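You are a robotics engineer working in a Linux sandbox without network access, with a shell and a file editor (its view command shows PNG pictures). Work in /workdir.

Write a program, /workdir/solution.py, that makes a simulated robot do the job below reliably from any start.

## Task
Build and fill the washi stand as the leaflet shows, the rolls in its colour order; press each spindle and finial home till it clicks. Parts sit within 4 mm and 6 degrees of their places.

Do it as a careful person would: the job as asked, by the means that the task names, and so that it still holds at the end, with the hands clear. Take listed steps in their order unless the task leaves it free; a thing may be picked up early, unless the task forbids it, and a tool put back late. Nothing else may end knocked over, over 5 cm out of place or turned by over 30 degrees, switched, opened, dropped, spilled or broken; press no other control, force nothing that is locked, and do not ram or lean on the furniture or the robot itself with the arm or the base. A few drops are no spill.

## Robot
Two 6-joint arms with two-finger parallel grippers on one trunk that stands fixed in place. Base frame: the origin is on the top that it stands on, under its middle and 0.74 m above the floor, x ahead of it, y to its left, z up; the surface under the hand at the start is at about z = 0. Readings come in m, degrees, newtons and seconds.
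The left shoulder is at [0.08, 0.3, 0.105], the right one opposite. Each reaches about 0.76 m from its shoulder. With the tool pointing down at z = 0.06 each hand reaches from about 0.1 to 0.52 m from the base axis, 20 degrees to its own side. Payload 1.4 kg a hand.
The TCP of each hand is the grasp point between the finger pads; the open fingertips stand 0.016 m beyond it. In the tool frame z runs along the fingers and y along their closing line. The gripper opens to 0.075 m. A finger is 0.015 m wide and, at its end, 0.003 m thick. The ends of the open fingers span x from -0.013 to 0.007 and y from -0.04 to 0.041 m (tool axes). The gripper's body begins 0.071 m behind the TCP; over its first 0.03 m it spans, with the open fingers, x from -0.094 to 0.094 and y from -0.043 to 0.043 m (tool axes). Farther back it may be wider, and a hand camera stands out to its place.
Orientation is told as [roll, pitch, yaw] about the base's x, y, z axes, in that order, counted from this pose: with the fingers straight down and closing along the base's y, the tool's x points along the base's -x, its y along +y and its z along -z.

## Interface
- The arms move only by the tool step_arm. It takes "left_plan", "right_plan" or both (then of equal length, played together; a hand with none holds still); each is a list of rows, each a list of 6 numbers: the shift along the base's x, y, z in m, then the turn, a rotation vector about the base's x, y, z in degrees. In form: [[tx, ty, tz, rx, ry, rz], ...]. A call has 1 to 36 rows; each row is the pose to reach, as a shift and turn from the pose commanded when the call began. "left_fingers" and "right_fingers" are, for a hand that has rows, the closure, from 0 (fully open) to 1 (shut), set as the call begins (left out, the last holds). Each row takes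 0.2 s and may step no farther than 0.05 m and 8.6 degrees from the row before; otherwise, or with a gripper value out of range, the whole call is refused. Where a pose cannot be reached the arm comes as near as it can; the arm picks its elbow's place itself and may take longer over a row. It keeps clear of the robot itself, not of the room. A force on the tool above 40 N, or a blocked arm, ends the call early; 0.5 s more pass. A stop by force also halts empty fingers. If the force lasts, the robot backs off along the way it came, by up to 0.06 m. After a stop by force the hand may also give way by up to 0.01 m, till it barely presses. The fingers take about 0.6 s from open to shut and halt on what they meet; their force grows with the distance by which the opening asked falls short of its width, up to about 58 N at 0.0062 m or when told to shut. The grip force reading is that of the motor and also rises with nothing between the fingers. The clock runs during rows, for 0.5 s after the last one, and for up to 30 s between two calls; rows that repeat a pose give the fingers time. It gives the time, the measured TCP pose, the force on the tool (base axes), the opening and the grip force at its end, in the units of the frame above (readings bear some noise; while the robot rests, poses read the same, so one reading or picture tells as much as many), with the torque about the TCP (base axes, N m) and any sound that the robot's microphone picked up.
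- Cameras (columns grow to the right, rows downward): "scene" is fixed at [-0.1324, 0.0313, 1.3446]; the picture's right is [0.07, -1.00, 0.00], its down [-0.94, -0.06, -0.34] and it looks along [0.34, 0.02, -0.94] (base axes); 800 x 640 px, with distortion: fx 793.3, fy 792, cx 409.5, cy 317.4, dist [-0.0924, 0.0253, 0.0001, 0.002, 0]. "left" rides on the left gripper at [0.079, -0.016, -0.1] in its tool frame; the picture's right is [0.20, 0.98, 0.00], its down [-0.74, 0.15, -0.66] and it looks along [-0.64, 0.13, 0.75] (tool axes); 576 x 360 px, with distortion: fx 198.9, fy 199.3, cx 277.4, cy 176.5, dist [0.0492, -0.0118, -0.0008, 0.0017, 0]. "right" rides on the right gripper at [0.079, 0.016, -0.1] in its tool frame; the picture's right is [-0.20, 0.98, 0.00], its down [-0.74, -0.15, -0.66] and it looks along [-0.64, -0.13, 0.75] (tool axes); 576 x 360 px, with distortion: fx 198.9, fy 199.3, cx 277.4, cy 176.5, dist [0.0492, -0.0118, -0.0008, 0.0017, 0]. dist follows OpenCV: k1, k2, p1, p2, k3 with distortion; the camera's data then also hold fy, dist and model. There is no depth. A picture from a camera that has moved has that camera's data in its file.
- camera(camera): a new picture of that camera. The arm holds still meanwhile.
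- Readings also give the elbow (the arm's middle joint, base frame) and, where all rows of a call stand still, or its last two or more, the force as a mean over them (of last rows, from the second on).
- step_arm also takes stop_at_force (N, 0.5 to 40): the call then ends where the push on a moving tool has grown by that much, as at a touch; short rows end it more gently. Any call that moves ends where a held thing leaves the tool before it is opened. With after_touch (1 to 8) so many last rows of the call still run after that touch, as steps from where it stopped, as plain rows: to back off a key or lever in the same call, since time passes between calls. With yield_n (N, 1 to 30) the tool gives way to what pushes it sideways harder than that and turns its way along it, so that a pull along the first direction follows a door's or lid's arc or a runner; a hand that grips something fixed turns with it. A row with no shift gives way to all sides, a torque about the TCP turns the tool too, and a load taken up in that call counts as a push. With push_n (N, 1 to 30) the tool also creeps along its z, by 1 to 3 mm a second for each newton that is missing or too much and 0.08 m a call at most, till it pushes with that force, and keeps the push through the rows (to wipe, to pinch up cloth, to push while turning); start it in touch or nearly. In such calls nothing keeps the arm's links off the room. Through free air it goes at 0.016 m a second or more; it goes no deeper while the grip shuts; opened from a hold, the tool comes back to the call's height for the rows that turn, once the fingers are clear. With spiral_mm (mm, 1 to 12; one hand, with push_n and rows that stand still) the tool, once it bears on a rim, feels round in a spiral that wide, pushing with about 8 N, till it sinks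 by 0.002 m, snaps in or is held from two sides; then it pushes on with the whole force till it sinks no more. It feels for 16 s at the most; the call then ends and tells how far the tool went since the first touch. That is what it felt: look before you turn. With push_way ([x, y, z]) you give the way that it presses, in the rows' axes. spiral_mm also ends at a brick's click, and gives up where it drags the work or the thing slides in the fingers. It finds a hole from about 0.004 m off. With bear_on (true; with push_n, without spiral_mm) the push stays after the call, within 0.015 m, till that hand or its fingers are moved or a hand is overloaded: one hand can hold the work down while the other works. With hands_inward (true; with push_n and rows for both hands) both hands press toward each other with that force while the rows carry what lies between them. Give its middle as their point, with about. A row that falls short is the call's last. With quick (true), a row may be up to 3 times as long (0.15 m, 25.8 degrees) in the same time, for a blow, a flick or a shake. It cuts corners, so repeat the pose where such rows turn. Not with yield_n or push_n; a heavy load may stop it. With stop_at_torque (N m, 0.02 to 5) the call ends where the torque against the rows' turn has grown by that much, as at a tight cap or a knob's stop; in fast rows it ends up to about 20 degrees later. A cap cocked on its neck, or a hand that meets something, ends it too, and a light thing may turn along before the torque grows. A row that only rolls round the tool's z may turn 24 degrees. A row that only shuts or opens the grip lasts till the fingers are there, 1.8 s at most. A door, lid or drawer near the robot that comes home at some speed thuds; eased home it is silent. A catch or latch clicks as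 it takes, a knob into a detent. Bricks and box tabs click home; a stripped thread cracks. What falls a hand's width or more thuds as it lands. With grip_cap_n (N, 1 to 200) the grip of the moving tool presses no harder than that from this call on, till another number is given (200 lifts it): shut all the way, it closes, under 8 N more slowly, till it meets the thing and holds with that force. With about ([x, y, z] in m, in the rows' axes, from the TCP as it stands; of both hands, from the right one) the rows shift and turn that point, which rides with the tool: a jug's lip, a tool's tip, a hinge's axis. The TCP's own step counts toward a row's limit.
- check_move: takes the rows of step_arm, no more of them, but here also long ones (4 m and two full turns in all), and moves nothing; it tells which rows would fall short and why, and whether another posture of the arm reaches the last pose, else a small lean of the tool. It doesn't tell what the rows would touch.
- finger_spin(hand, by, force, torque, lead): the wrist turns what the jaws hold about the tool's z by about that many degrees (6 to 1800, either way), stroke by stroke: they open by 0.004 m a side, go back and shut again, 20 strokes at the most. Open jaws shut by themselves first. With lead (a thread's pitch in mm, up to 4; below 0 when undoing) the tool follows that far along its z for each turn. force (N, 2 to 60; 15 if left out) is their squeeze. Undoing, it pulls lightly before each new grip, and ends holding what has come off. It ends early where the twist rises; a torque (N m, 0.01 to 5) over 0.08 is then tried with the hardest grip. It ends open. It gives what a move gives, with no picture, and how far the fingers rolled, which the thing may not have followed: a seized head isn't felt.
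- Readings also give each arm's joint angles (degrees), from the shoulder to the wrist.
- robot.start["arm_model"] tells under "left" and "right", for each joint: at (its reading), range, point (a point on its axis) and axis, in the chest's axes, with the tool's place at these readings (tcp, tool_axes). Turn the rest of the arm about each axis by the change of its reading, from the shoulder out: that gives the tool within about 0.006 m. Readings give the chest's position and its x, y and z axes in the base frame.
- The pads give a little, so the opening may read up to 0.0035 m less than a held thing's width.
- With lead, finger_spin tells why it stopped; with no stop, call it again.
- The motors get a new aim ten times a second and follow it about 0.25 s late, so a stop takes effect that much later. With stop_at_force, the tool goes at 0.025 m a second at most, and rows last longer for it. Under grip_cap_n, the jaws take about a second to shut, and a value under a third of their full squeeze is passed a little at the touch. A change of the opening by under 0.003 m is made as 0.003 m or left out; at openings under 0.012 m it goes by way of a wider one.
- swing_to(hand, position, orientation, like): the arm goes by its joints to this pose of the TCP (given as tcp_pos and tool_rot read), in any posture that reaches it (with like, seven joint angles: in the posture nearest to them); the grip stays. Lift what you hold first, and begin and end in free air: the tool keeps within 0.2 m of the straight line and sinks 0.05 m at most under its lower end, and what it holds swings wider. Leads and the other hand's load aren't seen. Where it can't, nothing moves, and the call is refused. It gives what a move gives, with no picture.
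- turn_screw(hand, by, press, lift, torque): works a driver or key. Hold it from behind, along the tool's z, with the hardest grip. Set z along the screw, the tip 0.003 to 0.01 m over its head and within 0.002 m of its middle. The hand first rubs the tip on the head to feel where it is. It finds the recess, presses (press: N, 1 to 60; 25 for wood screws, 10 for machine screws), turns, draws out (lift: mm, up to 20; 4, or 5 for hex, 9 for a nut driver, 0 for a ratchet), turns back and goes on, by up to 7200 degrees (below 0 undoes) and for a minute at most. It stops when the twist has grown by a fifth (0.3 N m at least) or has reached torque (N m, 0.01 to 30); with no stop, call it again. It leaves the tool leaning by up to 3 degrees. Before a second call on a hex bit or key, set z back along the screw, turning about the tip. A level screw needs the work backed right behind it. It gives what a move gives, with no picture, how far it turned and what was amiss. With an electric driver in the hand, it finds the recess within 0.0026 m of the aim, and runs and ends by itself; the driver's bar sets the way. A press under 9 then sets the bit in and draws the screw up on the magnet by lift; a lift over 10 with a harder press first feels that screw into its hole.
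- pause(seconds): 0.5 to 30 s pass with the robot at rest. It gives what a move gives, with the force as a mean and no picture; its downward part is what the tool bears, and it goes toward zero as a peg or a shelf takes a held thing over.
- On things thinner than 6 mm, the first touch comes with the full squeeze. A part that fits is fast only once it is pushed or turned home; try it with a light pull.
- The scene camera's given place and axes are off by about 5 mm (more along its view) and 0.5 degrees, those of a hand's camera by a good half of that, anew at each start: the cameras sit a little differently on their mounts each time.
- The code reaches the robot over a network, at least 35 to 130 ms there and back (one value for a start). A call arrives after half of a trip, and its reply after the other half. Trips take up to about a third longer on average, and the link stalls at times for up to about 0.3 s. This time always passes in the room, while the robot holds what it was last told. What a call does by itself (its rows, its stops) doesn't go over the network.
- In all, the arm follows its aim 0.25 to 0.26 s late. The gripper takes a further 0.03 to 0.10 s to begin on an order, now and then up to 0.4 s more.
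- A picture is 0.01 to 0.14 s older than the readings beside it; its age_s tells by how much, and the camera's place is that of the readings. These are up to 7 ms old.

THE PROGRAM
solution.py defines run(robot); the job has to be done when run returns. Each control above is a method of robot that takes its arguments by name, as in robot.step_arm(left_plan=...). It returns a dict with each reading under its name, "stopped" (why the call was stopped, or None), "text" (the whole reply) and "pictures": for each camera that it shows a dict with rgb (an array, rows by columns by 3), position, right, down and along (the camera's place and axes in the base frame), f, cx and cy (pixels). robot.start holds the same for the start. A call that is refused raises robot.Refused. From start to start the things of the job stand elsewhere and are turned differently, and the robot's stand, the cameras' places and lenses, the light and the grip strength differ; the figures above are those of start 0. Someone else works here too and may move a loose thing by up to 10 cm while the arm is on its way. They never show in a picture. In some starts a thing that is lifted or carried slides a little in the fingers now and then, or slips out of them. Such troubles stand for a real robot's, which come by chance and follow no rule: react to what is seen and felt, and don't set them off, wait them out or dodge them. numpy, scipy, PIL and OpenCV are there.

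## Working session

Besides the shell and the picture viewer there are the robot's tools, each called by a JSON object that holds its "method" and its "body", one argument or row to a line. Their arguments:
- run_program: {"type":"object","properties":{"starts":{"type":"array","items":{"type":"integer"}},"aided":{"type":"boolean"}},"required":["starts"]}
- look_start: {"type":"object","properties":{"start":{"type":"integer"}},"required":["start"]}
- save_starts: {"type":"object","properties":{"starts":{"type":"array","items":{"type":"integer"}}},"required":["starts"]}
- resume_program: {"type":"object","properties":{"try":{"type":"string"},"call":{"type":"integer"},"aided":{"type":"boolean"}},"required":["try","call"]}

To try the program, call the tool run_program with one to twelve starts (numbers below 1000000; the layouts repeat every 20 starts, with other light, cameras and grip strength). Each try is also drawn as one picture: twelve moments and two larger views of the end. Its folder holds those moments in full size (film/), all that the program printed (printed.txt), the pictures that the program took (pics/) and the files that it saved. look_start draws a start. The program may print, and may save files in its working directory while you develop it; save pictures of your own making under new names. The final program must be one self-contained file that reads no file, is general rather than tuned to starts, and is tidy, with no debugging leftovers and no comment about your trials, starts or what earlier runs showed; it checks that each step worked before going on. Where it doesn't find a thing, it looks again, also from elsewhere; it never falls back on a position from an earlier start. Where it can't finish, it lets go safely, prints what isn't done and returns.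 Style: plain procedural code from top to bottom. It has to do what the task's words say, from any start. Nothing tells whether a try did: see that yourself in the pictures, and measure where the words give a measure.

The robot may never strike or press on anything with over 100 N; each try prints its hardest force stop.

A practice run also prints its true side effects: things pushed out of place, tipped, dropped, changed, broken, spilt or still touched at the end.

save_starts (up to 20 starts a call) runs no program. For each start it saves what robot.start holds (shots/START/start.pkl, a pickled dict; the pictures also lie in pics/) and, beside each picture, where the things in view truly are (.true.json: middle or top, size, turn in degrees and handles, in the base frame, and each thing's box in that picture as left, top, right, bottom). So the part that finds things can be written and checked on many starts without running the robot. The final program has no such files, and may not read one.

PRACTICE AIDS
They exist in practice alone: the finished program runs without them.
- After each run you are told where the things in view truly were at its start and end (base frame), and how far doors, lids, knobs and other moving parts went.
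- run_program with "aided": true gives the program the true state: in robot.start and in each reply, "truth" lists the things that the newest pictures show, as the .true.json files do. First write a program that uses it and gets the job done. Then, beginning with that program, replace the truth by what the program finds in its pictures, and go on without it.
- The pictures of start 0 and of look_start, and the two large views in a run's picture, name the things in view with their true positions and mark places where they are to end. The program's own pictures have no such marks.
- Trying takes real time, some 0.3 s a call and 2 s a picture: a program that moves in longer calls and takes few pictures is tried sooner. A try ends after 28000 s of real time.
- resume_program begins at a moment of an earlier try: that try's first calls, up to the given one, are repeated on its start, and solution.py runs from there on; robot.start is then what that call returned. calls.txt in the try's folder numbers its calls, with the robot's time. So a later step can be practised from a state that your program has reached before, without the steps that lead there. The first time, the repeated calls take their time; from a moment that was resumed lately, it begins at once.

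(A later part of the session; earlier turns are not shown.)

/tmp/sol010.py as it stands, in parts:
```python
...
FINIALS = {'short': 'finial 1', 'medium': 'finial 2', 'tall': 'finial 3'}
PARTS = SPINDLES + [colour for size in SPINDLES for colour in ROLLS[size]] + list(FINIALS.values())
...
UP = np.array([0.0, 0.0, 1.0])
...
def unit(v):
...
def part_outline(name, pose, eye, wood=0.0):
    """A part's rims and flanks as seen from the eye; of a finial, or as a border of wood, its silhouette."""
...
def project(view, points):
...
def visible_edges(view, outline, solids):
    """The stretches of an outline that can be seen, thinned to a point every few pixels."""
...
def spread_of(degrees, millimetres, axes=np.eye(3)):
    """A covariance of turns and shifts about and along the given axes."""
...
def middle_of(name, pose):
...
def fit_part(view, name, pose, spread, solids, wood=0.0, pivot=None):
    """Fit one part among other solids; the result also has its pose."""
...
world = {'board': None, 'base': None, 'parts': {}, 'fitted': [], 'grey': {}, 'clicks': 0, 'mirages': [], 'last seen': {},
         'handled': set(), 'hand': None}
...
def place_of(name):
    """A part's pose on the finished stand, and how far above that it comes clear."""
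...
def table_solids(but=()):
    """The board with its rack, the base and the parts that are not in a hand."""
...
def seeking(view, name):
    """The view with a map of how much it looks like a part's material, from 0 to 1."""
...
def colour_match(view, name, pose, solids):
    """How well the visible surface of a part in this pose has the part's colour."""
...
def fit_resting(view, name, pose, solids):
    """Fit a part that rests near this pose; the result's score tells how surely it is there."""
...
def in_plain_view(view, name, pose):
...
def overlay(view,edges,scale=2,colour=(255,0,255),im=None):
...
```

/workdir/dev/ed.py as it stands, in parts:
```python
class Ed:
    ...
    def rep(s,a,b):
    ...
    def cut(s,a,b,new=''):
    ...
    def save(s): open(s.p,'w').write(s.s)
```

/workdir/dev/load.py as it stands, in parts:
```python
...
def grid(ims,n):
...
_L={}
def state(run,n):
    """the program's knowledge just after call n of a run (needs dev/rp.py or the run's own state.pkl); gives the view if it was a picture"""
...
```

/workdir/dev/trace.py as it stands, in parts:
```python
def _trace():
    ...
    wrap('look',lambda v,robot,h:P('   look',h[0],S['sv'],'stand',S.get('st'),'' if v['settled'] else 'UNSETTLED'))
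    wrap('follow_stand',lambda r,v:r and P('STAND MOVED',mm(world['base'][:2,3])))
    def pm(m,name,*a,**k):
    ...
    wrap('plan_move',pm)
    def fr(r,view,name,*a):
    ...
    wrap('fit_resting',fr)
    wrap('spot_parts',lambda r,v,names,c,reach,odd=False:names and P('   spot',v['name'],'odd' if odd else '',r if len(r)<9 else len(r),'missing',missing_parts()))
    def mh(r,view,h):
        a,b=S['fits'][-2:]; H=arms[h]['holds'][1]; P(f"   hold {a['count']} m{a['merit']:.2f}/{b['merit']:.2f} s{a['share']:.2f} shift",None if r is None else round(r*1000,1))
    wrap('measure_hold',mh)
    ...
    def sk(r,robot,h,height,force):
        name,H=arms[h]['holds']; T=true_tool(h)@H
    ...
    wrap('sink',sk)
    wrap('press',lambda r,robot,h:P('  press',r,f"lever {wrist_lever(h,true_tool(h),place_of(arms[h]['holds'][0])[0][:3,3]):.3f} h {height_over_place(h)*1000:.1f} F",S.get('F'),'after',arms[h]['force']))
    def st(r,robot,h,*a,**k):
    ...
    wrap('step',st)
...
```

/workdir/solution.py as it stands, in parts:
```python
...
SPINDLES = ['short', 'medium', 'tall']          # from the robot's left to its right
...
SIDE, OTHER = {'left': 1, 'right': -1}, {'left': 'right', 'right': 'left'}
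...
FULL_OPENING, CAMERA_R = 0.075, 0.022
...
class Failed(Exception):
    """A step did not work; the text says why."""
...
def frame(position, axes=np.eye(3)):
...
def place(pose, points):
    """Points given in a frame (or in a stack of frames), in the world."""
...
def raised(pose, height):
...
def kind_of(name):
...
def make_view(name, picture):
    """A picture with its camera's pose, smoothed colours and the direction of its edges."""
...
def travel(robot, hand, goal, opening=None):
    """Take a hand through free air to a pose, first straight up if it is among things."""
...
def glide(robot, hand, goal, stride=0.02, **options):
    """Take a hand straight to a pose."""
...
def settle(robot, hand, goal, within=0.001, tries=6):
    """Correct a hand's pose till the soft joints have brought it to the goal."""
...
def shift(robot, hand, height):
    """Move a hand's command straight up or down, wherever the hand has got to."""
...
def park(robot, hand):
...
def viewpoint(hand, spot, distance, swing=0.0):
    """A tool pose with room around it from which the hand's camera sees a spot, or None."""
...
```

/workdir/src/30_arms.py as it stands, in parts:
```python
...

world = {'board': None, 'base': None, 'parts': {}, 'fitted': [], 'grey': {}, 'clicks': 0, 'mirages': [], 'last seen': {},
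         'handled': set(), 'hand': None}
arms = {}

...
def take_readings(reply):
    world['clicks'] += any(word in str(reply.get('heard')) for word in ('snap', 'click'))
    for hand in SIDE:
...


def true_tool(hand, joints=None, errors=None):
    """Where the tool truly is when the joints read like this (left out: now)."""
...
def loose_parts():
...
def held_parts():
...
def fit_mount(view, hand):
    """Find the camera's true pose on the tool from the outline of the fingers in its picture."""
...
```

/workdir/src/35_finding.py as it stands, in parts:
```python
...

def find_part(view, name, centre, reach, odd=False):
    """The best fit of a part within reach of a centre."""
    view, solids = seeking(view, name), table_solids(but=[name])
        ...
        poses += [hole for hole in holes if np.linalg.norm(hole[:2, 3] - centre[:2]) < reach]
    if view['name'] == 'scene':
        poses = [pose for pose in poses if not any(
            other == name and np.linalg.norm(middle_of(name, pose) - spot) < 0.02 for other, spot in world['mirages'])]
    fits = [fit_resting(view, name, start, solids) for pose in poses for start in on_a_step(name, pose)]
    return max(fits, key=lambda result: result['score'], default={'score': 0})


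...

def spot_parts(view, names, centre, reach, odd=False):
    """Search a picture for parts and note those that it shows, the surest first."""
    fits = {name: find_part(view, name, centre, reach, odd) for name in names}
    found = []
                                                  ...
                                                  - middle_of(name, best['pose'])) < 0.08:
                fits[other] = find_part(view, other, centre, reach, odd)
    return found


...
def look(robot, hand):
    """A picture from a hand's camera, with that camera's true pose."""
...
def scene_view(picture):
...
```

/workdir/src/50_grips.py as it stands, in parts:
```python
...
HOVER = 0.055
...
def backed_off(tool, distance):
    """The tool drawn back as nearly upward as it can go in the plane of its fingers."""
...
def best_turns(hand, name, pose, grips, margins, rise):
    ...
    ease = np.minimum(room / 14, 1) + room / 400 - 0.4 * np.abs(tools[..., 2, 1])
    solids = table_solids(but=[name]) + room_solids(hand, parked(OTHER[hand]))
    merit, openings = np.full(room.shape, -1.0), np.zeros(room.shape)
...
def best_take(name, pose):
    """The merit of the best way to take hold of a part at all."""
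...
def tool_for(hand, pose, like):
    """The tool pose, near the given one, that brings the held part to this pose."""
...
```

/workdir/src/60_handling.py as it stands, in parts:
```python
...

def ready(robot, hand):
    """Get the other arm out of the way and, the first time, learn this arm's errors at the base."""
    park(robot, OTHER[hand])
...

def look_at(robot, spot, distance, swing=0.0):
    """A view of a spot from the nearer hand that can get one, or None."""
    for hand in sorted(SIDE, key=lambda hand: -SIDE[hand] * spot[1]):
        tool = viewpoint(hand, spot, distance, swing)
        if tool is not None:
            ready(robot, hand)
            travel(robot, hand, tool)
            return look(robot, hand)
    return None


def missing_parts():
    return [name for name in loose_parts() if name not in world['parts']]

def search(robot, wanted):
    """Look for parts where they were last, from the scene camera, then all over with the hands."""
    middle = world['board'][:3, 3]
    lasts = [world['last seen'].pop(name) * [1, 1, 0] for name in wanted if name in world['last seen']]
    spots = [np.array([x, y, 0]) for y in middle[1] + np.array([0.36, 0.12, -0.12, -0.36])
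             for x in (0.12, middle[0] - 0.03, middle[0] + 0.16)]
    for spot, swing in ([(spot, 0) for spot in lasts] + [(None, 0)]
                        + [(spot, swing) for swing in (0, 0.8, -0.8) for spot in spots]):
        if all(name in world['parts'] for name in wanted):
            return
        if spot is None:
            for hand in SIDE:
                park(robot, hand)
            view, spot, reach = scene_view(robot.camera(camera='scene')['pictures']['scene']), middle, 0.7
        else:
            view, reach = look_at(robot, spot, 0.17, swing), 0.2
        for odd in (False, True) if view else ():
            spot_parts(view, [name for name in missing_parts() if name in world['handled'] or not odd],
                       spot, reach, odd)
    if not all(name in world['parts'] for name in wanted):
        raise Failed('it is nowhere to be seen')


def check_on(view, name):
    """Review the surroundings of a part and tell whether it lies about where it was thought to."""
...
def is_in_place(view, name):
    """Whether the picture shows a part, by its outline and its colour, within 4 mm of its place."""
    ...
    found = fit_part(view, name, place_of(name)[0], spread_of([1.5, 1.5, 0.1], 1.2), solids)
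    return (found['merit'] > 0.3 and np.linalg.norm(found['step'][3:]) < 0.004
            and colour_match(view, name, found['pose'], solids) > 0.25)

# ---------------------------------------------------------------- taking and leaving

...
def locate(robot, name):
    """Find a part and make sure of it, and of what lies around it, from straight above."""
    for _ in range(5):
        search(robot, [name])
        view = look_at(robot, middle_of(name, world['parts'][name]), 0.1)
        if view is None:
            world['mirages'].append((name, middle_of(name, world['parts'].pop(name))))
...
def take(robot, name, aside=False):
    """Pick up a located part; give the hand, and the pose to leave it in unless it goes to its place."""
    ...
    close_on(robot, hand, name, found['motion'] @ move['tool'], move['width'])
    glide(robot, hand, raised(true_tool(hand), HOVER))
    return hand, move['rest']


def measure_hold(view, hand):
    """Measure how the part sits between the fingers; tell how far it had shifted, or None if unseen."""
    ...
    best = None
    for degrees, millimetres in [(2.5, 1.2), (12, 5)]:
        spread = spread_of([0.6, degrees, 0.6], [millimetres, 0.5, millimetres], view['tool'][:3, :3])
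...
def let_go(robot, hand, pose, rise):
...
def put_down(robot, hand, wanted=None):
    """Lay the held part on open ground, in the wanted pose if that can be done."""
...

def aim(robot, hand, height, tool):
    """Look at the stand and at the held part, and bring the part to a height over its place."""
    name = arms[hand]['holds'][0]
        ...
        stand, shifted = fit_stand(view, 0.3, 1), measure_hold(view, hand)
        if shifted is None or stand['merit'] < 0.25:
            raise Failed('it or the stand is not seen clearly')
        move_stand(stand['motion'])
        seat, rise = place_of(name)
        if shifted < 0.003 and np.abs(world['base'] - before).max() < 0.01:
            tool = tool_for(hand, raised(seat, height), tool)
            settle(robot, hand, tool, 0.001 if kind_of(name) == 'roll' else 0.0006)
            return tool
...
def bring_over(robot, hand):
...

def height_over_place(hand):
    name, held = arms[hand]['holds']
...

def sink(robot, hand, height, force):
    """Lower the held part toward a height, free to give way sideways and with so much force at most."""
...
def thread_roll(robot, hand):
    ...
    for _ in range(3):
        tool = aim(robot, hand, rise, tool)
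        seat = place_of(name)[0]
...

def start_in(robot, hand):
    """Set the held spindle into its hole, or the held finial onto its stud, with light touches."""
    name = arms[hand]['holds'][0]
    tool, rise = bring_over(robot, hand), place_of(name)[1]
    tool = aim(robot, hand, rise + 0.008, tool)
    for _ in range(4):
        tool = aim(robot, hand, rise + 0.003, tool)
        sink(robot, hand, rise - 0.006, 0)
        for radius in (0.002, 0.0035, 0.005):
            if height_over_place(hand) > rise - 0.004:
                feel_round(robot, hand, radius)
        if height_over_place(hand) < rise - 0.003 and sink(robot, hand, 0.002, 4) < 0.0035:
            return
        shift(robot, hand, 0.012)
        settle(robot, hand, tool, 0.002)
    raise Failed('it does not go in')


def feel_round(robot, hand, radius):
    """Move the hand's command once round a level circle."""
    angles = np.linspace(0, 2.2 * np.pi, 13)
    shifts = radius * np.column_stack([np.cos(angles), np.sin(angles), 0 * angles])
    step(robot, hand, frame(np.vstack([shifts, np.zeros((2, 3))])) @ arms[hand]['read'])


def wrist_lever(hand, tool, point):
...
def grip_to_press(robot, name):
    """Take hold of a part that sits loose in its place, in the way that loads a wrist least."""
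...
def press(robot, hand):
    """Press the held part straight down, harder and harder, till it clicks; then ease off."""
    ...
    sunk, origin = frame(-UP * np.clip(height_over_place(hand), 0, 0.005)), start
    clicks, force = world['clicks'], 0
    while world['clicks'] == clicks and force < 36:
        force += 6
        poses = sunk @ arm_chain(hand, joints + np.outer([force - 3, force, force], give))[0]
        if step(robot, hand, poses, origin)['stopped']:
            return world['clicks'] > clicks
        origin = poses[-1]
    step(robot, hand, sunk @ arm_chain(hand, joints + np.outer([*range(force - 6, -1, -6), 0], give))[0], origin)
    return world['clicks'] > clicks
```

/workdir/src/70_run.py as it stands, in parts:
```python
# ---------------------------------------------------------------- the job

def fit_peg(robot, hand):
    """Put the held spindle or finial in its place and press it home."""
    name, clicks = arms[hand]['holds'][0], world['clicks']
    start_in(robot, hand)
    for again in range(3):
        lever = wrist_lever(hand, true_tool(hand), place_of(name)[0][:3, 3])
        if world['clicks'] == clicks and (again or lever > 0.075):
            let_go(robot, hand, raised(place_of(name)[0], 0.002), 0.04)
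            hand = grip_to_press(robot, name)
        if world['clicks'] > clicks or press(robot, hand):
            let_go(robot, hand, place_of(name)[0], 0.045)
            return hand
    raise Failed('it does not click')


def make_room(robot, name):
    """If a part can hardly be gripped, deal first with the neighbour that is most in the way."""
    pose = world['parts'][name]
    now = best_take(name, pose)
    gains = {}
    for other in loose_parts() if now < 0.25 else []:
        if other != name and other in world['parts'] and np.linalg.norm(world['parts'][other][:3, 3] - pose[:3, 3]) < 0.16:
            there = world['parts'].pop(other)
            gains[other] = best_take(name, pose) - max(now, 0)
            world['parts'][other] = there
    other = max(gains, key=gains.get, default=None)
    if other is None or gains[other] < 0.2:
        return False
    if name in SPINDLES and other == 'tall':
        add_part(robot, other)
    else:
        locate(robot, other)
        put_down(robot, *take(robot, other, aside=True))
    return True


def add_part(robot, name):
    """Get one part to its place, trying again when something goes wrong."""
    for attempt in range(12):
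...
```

View /workdir/v/a.png

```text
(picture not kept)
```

```bash
cd /workdir; export OMP_NUM_THREADS=1 OPENBLAS_NUM_THREADS=1; python3 - <<'E'
import json
T=json.load(open('/workdir/shots/0/pics/000_scene.true.json'))
for t in (T['things'] if isinstance(T,dict) else T):
    if 'finial' in t['name']: print({k:t[k] for k in t if k!='box'})
E
cat > /tmp/a.py <<'E'
exec(open('/workdir/dev/load.py').read())
# side-ish close views of standing finials
C=[]
for r in ('010_start0','010_start17'):
    state(r,1); L,S=_L[r]
    for n in sorted(S):
        v,w,a=S[n]
        if v is None or v['name']=='scene': continue
        for nm in FINIALS.values():
            if nm in w['parts'] and nm not in [x['holds'][0] for x in a.values() if x['holds']]:
                P=w['parts'][nm]; d=v['camera'][:3,3]-middle_of(nm,P)
                c=(middle_of(nm,P)-v['camera'][:3,3])@v['camera'][:3,:3]
                if np.linalg.norm(d)<0.17 and c[2]>0.04 and abs(c[0]/c[2])<1.1 and -0.7<c[1]/c[2]<0.2: C.append((np.degrees(np.arcsin(unit(d)[2])),np.linalg.norm(d),r,n,nm))
C.sort(); print(len(C)); pickle.dump(C,open('/tmp/C.pkl','wb'))
ims=[]
for e,d,r,n,nm in C[:40:5]:
    v=state(r,n); P=world['parts'][nm]; f=fit_resting(seeking(v,nm),nm,P,table_solids([nm])); world['parts'][nm]=P=f['pose']; print(f'{e:.0f} {d:.3f}',r,n,nm,f"{f['merit']:.2f}")
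    v['image']=(v['image']/255)**0.7*255; k=4
    im=overlay(v,visible_edges(v,part_outline(nm,P,v['camera'][:3,3]),table_solids()),k,(0,255,255)); c=project(v,P[:3,3]+0.011*UP)*k
    x,y=int(c[0]),int(c[1]); ims.append(np.pad(im,((200,200),(200,200),(0,0)))[y+200-150:y+200+150,x+200-160:x+200+160])
cv2.imwrite('/workdir/v/a.png',grid(ims,4))
E
python3 /tmp/a.py
```

```text
{'name': 'walnut finial', 'centre': [0.237, 0.409, 0.012], 'size': [0.035, 0.033, 0.023], 'yaw': -144.0, 'tilt': 0, 'foot_top_z': [0.0, 0.023]}
{'name': 'walnut finial', 'centre': [0.109, -0.116, 0.012], 'size': [0.035, 0.033, 0.023], 'yaw': 28.0, 'tilt': 0, 'foot_top_z': [0.0, 0.023]}
{'name': 'walnut finial', 'centre': [0.37, -0.111, 0.019], 'size': [0.035, 0.033, 0.023], 'yaw': 83.0, 'tilt': 0, 'foot_top_z': [0.007, 0.03]}
10
38 0.158 010_start17 410 finial 3 0.47
60 0.160 010_start0 495 finial 2 0.82
```

View /workdir/v/a.png

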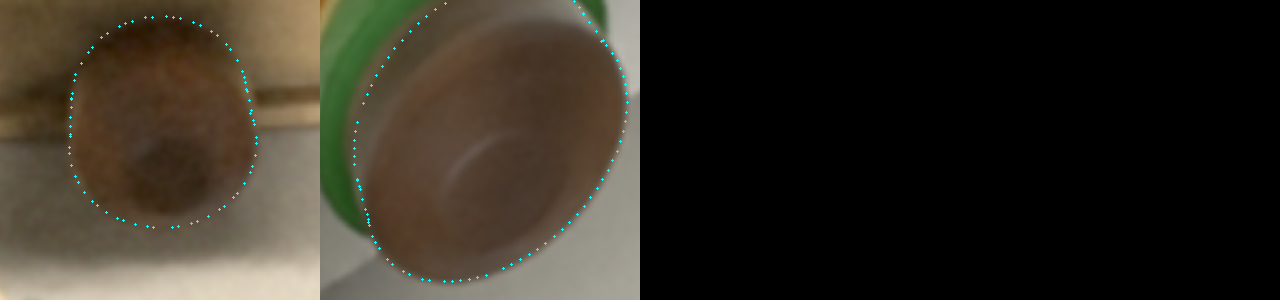

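```bash
cd /workdir; export OMP_NUM_THREADS=1 OPENBLAS_NUM_THREADS=1; grep -h "in place" runs/010*/trace.txt | awk '{print $4,$(NF-0),$0}' | sed -E 's/^([a-z]+) (c[0-9.]+) .* (m[0-9.]+) .*/\1 \3 \2/' | sort | tr '\n' ';'; cat > /tmp/a.py <<'E'
exec(open('/workdir/dev/load.py').read())
R={}
for r in ('010_start0','010_start17'):
    state(r,1); L,S=_L[r]
    for n in sorted(S):
        v,w,a=S[n]
        if v is None or v['name']=='scene' or any(x['holds'] for x in a.values()): continue
        nxt=[p for p in PARTS if p not in w['fitted']]
        if not nxt: continue
        v=state(r,n); nm=nxt[0]; P=place_of(nm)[0]
        there=nm in world['parts'] and np.linalg.norm(world['parts'][nm][:3,3]-P[:3,3])<0.01
        if there:
            world['fitted'].append(nm)
            if len(nxt)<2: continue
            nm=nxt[1]; P=place_of(nm)[0]
        if not in_plain_view(v,nm,P) and np.linalg.norm(v['camera'][:3,3]-P[:3,3])>0.25: continue
        vv,solids=seeking(v,nm),table_solids(but=[nm])
        f=fit_part(vv,nm,P,spread_of([1.5,1.5,0.1],1.2),solids); c=colour_match(vv,nm,f['pose'],solids)
        R.setdefault(nm.split()[0],[]).append((round(float(f['merit']),2),round(float(c),2)))
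print()
for k,x in R.items(): print(k,len(x),sorted(x,key=lambda a:-a[0]-a[1])[:4])
E
python3 /tmp/a.py
```

```text
black m0.89 c0.86;black m0.96 c0.71;blue m0.78 c0.75;blue m0.89 c0.75;finial m0.75 c0.63;finial m0.83 c0.89;finial m0.86 c0.91;finial m0.87 c0.86;finial m0.88 c0.91;finial m0.88 c0.93;finial m0.97 c0.91;finial m0.97 c0.92;green m0.87 c0.93;green m0.93 c0.93;medium m0.71 c0.98;medium m0.71 c0.98;medium m0.83 c0.97;medium m0.85 c0.98;orange m0.85 c0.83;orange m0.86 c0.87;pink m0.80 c0.65;pink m0.82 c0.83;purple m0.88 c0.60;purple m0.91 c0.65;red m0.86 c0.68;red m0.93 c0.77;short m0.74 c0.95;short m0.77 c0.94;short m0.77 c0.98;short m0.79 c0.97;tall m0.74 c0.99;tall m0.76 c0.98;tall m0.85 c0.99;tall m0.86 c0.99;teal m0.84 c0.75;teal m0.85 c0.84;white m0.86 c0.88;white m0.90 c0.93;yellow m0.86 c0.65;yellow m0.87 c0.79;
short 15 [(0.24, 0.03), (0.12, 0.01), (0.09, 0.0), (0.07, 0.0)]
medium 9 [(0.04, 0.0), (0.03, 0.0), (0.0, 0.0), (-0.01, 0.0)]
tall 8 [(0.11, 0.0), (0.05, 0.0), (0.04, 0.0), (0.0, 0.0)]
pink 7 [(0.55, 0.01), (0.44, 0.0), (0.21, 0.0), (0.0, 0.0)]
red 2 [(0.63, 0.17), (0.68, 0.04)]
orange 2 [(0.36, 0.0), (-0.08, 0.02)]
yellow 2 [(0.81, 0.01), (0.73, 0.01)]
green 3 [(0.62, 0.0), (0.42, 0.0), (0.0, 0.0)]
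teal 4 [(0.27, 0.0), (0.2, 0.0), (0.11, 0.0), (-0.08, 0.0)]
blue 2 [(0.84, 0.0), (0.29, 0.0)]
purple 4 [(0.69, 0.01), (0.53, 0.02), (0.23, 0.01), (0.04, 0.0)]
black 5 [(0.79, 0.04), (0.75, 0.0), (0.0, 0.0), (0.0, 0.0)]
white 2 [(0.7, 0.02), (0.53, 0.07)]
finial 11 [(0.55, 0.11), (0.45, 0.21), (0.33, 0.31), (0.55, 0.04)]
```

```bash
cd /workdir; cat > /tmp/e.py <<'E'
exec(open('/workdir/dev/ed.py').read())
e=Ed('30_arms.py')
e.cut("world = {","arms = {}",'''world = {'board': None, 'base': None,      # their poses
         'parts': {},                       # the pose of each part that has been found
         'fitted': [],                      # the parts that are on the stand for good
         'handled': set(),                  # the parts that have been gripped
         'last seen': {},                   # where parts went missing
         'mirages': [],                     # where parts seemed to be, but were not
         'bad grips': [],                   # hands and tool poses that did not get hold of a part
         'clicked': False,                  # whether the part in hand has clicked
         'hand': None,                      # the hand that worked last
         'grey': {}}                        # the mat's colour to each camera
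''')
e.rep("world['clicks'] += any(","world['clicked'] |= any(")
e=Ed('35_finding.py')
e.rep('''def find_part(view, name, centre, reach, odd=False):
    """The best fit of a part within reach of a centre."""''','''def find_part(view, name, centre, reach, odd, mirages):
    """The best fit of a part within reach of a centre, away from its mirages."""''')
e.cut("    if view['name'] == 'scene':\n        poses","    fits = [fit_resting",'''    for other, spot in mirages:
        if other.split()[0] == name.split()[0]:
            poses = [pose for pose in poses if np.linalg.norm(middle_of(name, pose) - spot) > 0.02]
''')
e.rep("def spot_parts(view, names, centre, reach, odd=False):","def spot_parts(view, names, centre, reach, odd=False, mirages=()):")
e.rep("fits = {name: find_part(view, name, centre, reach, odd) for","fits = {name: find_part(view, name, centre, reach, odd, mirages) for")
e.rep("find_part(view, other, centre, reach, odd)","find_part(view, other, centre, reach, odd, mirages)")
e=Ed('50_grips.py')
e.rep("""    solids = table_solids(but=[name]) + room""","""    for other, bad in world['bad grips']:
        ease -= 0.4 * (other == hand) * (np.linalg.norm((tools - bad) * [1, 1, 1, 15], axis=(-2, -1)) < 0.6)
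    solids = table_solids(but=[name]) + room""")
e=Ed('60_handling.py')
e.cut("def look_at(","def missing_parts",'''def look_at(robot, spot, distance, swing=0.0):
    """A view of a spot from the nearer hand that can get one, or None."""
    for hand in sorted(SIDE, key=lambda hand: -SIDE[hand] * spot[1]):
        tool = viewpoint(hand, spot, distance, swing)
        if tool is not None:
            ready(robot, hand)
            travel(robot, hand, tool, FULL_OPENING)
            return look(robot, hand)
    return None


''')
e.cut("def search(","def check_on",'''def search(robot, wanted):
    """Look for parts where they were last, from the scene camera, then all over with the hands."""
    middle = world['board'][:3, 3]
    lasts = [world['last seen'].pop(name) * [1, 1, 0] for name in wanted if name in world['last seen']]
    spots = [np.array([x, y, 0]) for y in middle[1] + np.array([0.36, 0.12, -0.12, -0.36])
             for x in (0.12, middle[0] - 0.03, middle[0] + 0.16)]
    for spot, swing in ([(spot, 0) for spot in lasts] + [(None, 0)]
                        + [(spot, swing) for swing in (0, 0.8, -0.8) for spot in spots]):
        if not set(wanted) & set(missing_parts()):
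            break
        if spot is None:
            view, spot, reach = overview(robot), middle, 0.7
        else:
            view, reach = look_at(robot, spot, 0.17, swing), 0.2
        for odd in (False, True) if view else ():
            names = [name for name in missing_parts() if name in world['handled'] or not odd]
            spot_parts(view, names, spot, reach, odd, world['mirages'])
    return not set(wanted) & set(missing_parts())


''')
e.rep("def missing_parts():",'''def overview(robot):
    """A view from the scene camera with both arms drawn in."""
    for hand in SIDE:
        park(robot, hand)
    return scene_view(robot.camera(camera='scene')['pictures']['scene'])


def missing_parts():''')
e.cut("    return (found['merit'] > 0.3","# ---------------------------------------------------------------- taking",'''    return (found['merit'] > 0.45 and np.linalg.norm(found['step'][3:]) < 0.004
            and colour_match(view, name, found['pose'], solids) > 0.35)


def is_on_stand(robot, name):
    """Look for a part in its place, from more than one side if need be, and note the outcome."""
    seat = place_of(name)[0]
    for swing in (0, 0.8, -0.8):
        view = look_at(robot, seat[:3, 3], 0.09, swing)
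        if view and is_in_place(view, name):
            world['parts'][name] = place_of(name)[0]
            return True
    if name in world['parts'] and np.linalg.norm(world['parts'][name][:3, 3] - seat[:3, 3]) < 0.02:
        world['last seen'][name] = world['parts'].pop(name)[:3, 3]
    return False


''')
e.rep("""    for _ in range(5):
        search(robot, [name])
        view = look_at(robot, middle_of(name, world['parts'][name]), 0.1)
""","""    for swing in (0, 0, 0.6, -0.6, 0.3, -0.3):
        if not search(robot, [name]):
            world['mirages'].clear()
            raise Failed('it is nowhere to be seen')
        view = look_at(robot, middle_of(name, world['parts'][name]), 0.1, swing)
""")
e.rep("""    ready(robot, hand)
    travel(robot, hand, backed_off(move['tool'], 0.045)""","""    world['bad grips'].append((hand, move['tool']))
    ready(robot, hand)
    travel(robot, hand, backed_off(move['tool'], 0.045)""")
e.rep("""    glide(robot, hand, raised(true_tool(hand), HOVER))
    return hand, move['rest']""","""    world['bad grips'].pop()
    world['clicked'] = False
    glide(robot, hand, raised(true_tool(hand), HOVER))
    measure_hold(look(robot, hand), hand, 3)
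    return hand, move['rest']""")
e.rep("def measure_hold(view, hand):","def measure_hold(view, hand, doubt=1):")
e.rep("[(2.5, 1.2), (12, 5)]","[(doubt, 0.5 * doubt), (12, 5)]")
e.rep('''def aim(robot, hand, height, tool):
    """Look at the stand and at the held part, and bring the part to a height over its place."""''','''def aim(robot, hand, offset, tool):
    """Look at the stand and at the held part, and bring the part to an offset from its place."""''')
e.rep("        seat, rise = place_of(name)\n        if shifted","        if shifted")
e.rep("tool = tool_for(hand, raised(seat, height), tool)\n            settle(robot, hand, tool, 0.001 if kind_of(name) == 'roll' else 0.0006)","tool = tool_for(hand, frame(offset) @ place_of(name)[0], tool)\n            settle(robot, hand, tool, 0.001 if kind_of(name) == 'roll' else 0.0006)")
e.cut("def height_over_place","def sink(",'''def off_place(hand):
    """The offset of the held part from its place."""
    name, held = arms[hand]['holds']
    return (true_tool(hand) @ held - place_of(name)[0])[:3, 3]


''')
e.s=e.s.replace("height_over_place(hand)","off_place(hand)[2]"); e.save()
e.rep("tool = aim(robot, hand, rise, tool)","tool = aim(robot, hand, rise * UP, tool)")
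e.cut("def start_in(","def feel_round",'''def start_in(robot, hand):
    """Set the held spindle into its hole, or the held finial onto its stud, with light touches.

    Each touch is made where the hole most likely is after the misses so far.
    """
    tool, rise = bring_over(robot, hand), place_of(arms[hand]['holds'][0])[1]
    tool, rim = aim(robot, hand, (rise + 0.008) * UP, tool), rise
    spots = np.mgrid[-10:11, -10:11, 0:1].reshape(3, -1).T * 0.0005
    odds = np.exp(-(spots**2).sum(1) / 0.0025**2 - (spots @ tool[:3, 1])**2 / 0.002**2)
    for _ in range(14):
        tool = aim(robot, hand, spots[odds.argmax()] + (rim + 0.003) * UP, tool)
        sink(robot, hand, rim - 0.005, 0)
        touch = off_place(hand)
        for radius in (0.003, 0.006):
            if off_place(hand)[2] > rise - 0.004:
                feel_round(robot, hand, radius)
        if off_place(hand)[2] < rise - 0.003 and sink(robot, hand, 0.002, 4) < 0.6 * rise - 0.002:
            return
        odds *= 1 - 0.9 * np.exp(-((spots - touch)[:, :2]**2).sum(1) / 0.0012**2)
        rim = np.clip(touch[2], rise - 0.002, rise + 0.004)
        shift(robot, hand, 0.011)
    raise Failed('it does not go in')


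''')
e.rep("""    clicks, force = world['clicks'], 0
    while world['clicks'] == clicks and force < 36:""","""    force = 0
    while not world['clicked'] and force < 36:""")
e.rep("""['stopped']:
            return world['clicks'] > clicks""","""['stopped']:
            return""")
e.rep("""[0], origin)
    return world['clicks'] > clicks
""","""[0], origin)
""")
open('/workdir/src/70_run.py','w').write('''

# ---------------------------------------------------------------- the job

def press_home(robot, name, hand):
    """Press a part that sits in its place till it clicks, with a new grip where that is needed."""
    for again in range(3):
        if world['clicked']:
            break
        if name in held_parts() and (again or wrist_lever(hand, true_tool(hand), place_of(name)[0][:3, 3]) > 0.075):
            let_go(robot, hand, raised(place_of(name)[0], 0.002), 0.04)
        if name not in held_parts():
            hand = grip_to_press(robot, name)
        press(robot, hand)
    if not world['clicked']:
        raise Failed('it does not click')
    if name in held_parts():
        let_go(robot, hand, place_of(name)[0], 0.045)
    return hand


def make_room(robot, name):
    """If a part can hardly be gripped, deal first with the neighbour that is most in the way."""
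    pose = world['parts'][name]
    now = best_take(name, pose)
    gains = {}
    for other in loose_parts() if now < 0.25 else []:
        if other != name and other in world['parts'] and np.linalg.norm(world['parts'][other][:3, 3] - pose[:3, 3]) < 0.16:
            there = world['parts'].pop(other)
            gains[other] = best_take(name, pose) - max(now, 0)
            world['parts'][other] = there
    other = max(gains, key=gains.get, default=None)
    if other is None or gains[other] < 0.2:
        return False
    if name in SPINDLES and other == 'tall':
        add_part(robot, other)
    else:
        locate(robot, other)
        put_down(robot, *take(robot, other, aside=True))
    return True


def free_hands(robot):
    for hand in SIDE:
        if arms[hand]['holds']:
            put_down(robot, hand)


def add_part(robot, name):
    """Get one part to its place and see it there, trying again when something goes wrong."""
    troubles, offered = [], False
    for _ in range(16):
        try:
            offered, hand = offered and name not in held_parts(), world['hand']
            free_hands(robot)
            offered = offered and is_on_stand(robot, name)
            if not offered:
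                locate(robot, name)
                if (troubles or name in SPINDLES[:2]) and make_room(robot, name):
                    continue
                hand, rest = take(robot, name)
                if rest is not None:
                    put_down(robot, hand, rest)
                    continue
                offered = True
                (thread_roll if kind_of(name) == 'roll' else start_in)(robot, hand)
            if kind_of(name) != 'roll':
                hand = press_home(robot, name, hand)
            if not (is_in_place(look(robot, hand), name) or is_on_stand(robot, name)):
                raise Failed('it is not seen in its place')
            world['fitted'].append(name)
            world['clicked'] = False
            return
        except (Failed, robot.Refused) as why:
            print(f'{name}: {why}')
            troubles.append(str(why))
            if troubles.count(str(why)) > 4:
                break
    raise Failed(f'{name} could not be put in its place')


def run(robot):
    take_readings(robot.start)
    for hand in SIDE:
        fit_mount(make_view(hand, robot.start['pictures'][hand]), hand)
    try:
        spot_parts(scene_view(robot.start['pictures']['scene']), PARTS, world['board'][:3, 3], 0.7)
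        search(robot, PARTS)
    except (Failed, robot.Refused) as why:
        print(f'First survey: {why}')
    try:
        if 'scene camera' not in world:
            overview(robot)
        for name in PARTS:
            if name not in world['fitted']:
                add_part(robot, name)
        print('The stand is built and filled.')
    except (Failed, robot.Refused) as why:
        print(f'Stopped: {why}. Not done:', ', '.join(name for name in PARTS if name not in world['fitted']))
    for hand in SIDE:
        try:
            free_hands(robot)
            park(robot, hand)
        except (Failed, robot.Refused) as why:
            print(f'The {hand} arm could not be drawn in: {why}')
''')
s=open('/workdir/dev/trace.py').read()
s=s.replace("lambda r,v,names,c,reach,odd=False:","lambda r,v,names,c,reach,odd=False,m=():").replace("def mh(r,view,h):","def mh(r,view,h,d=1):").replace("""P('  press',r,f""","""P('  press',world['clicked'],f""").replace("height_over_place(h)","off_place(h)[2]")
open('/workdir/dev/trace.py','w').write(s)
E
python3 /tmp/e.py; bash dev/build.sh; grep -n "clicks" src/*.py; cp solution.py /tmp/sol011.py
```

```text
src/60_handling.py:347:    """Press the held part straight down, harder and harder, till it clicks; then ease off."""
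src/70_run.py:6:    """Press a part that sits in its place till it clicks, with a new grip where that is needed."""
```

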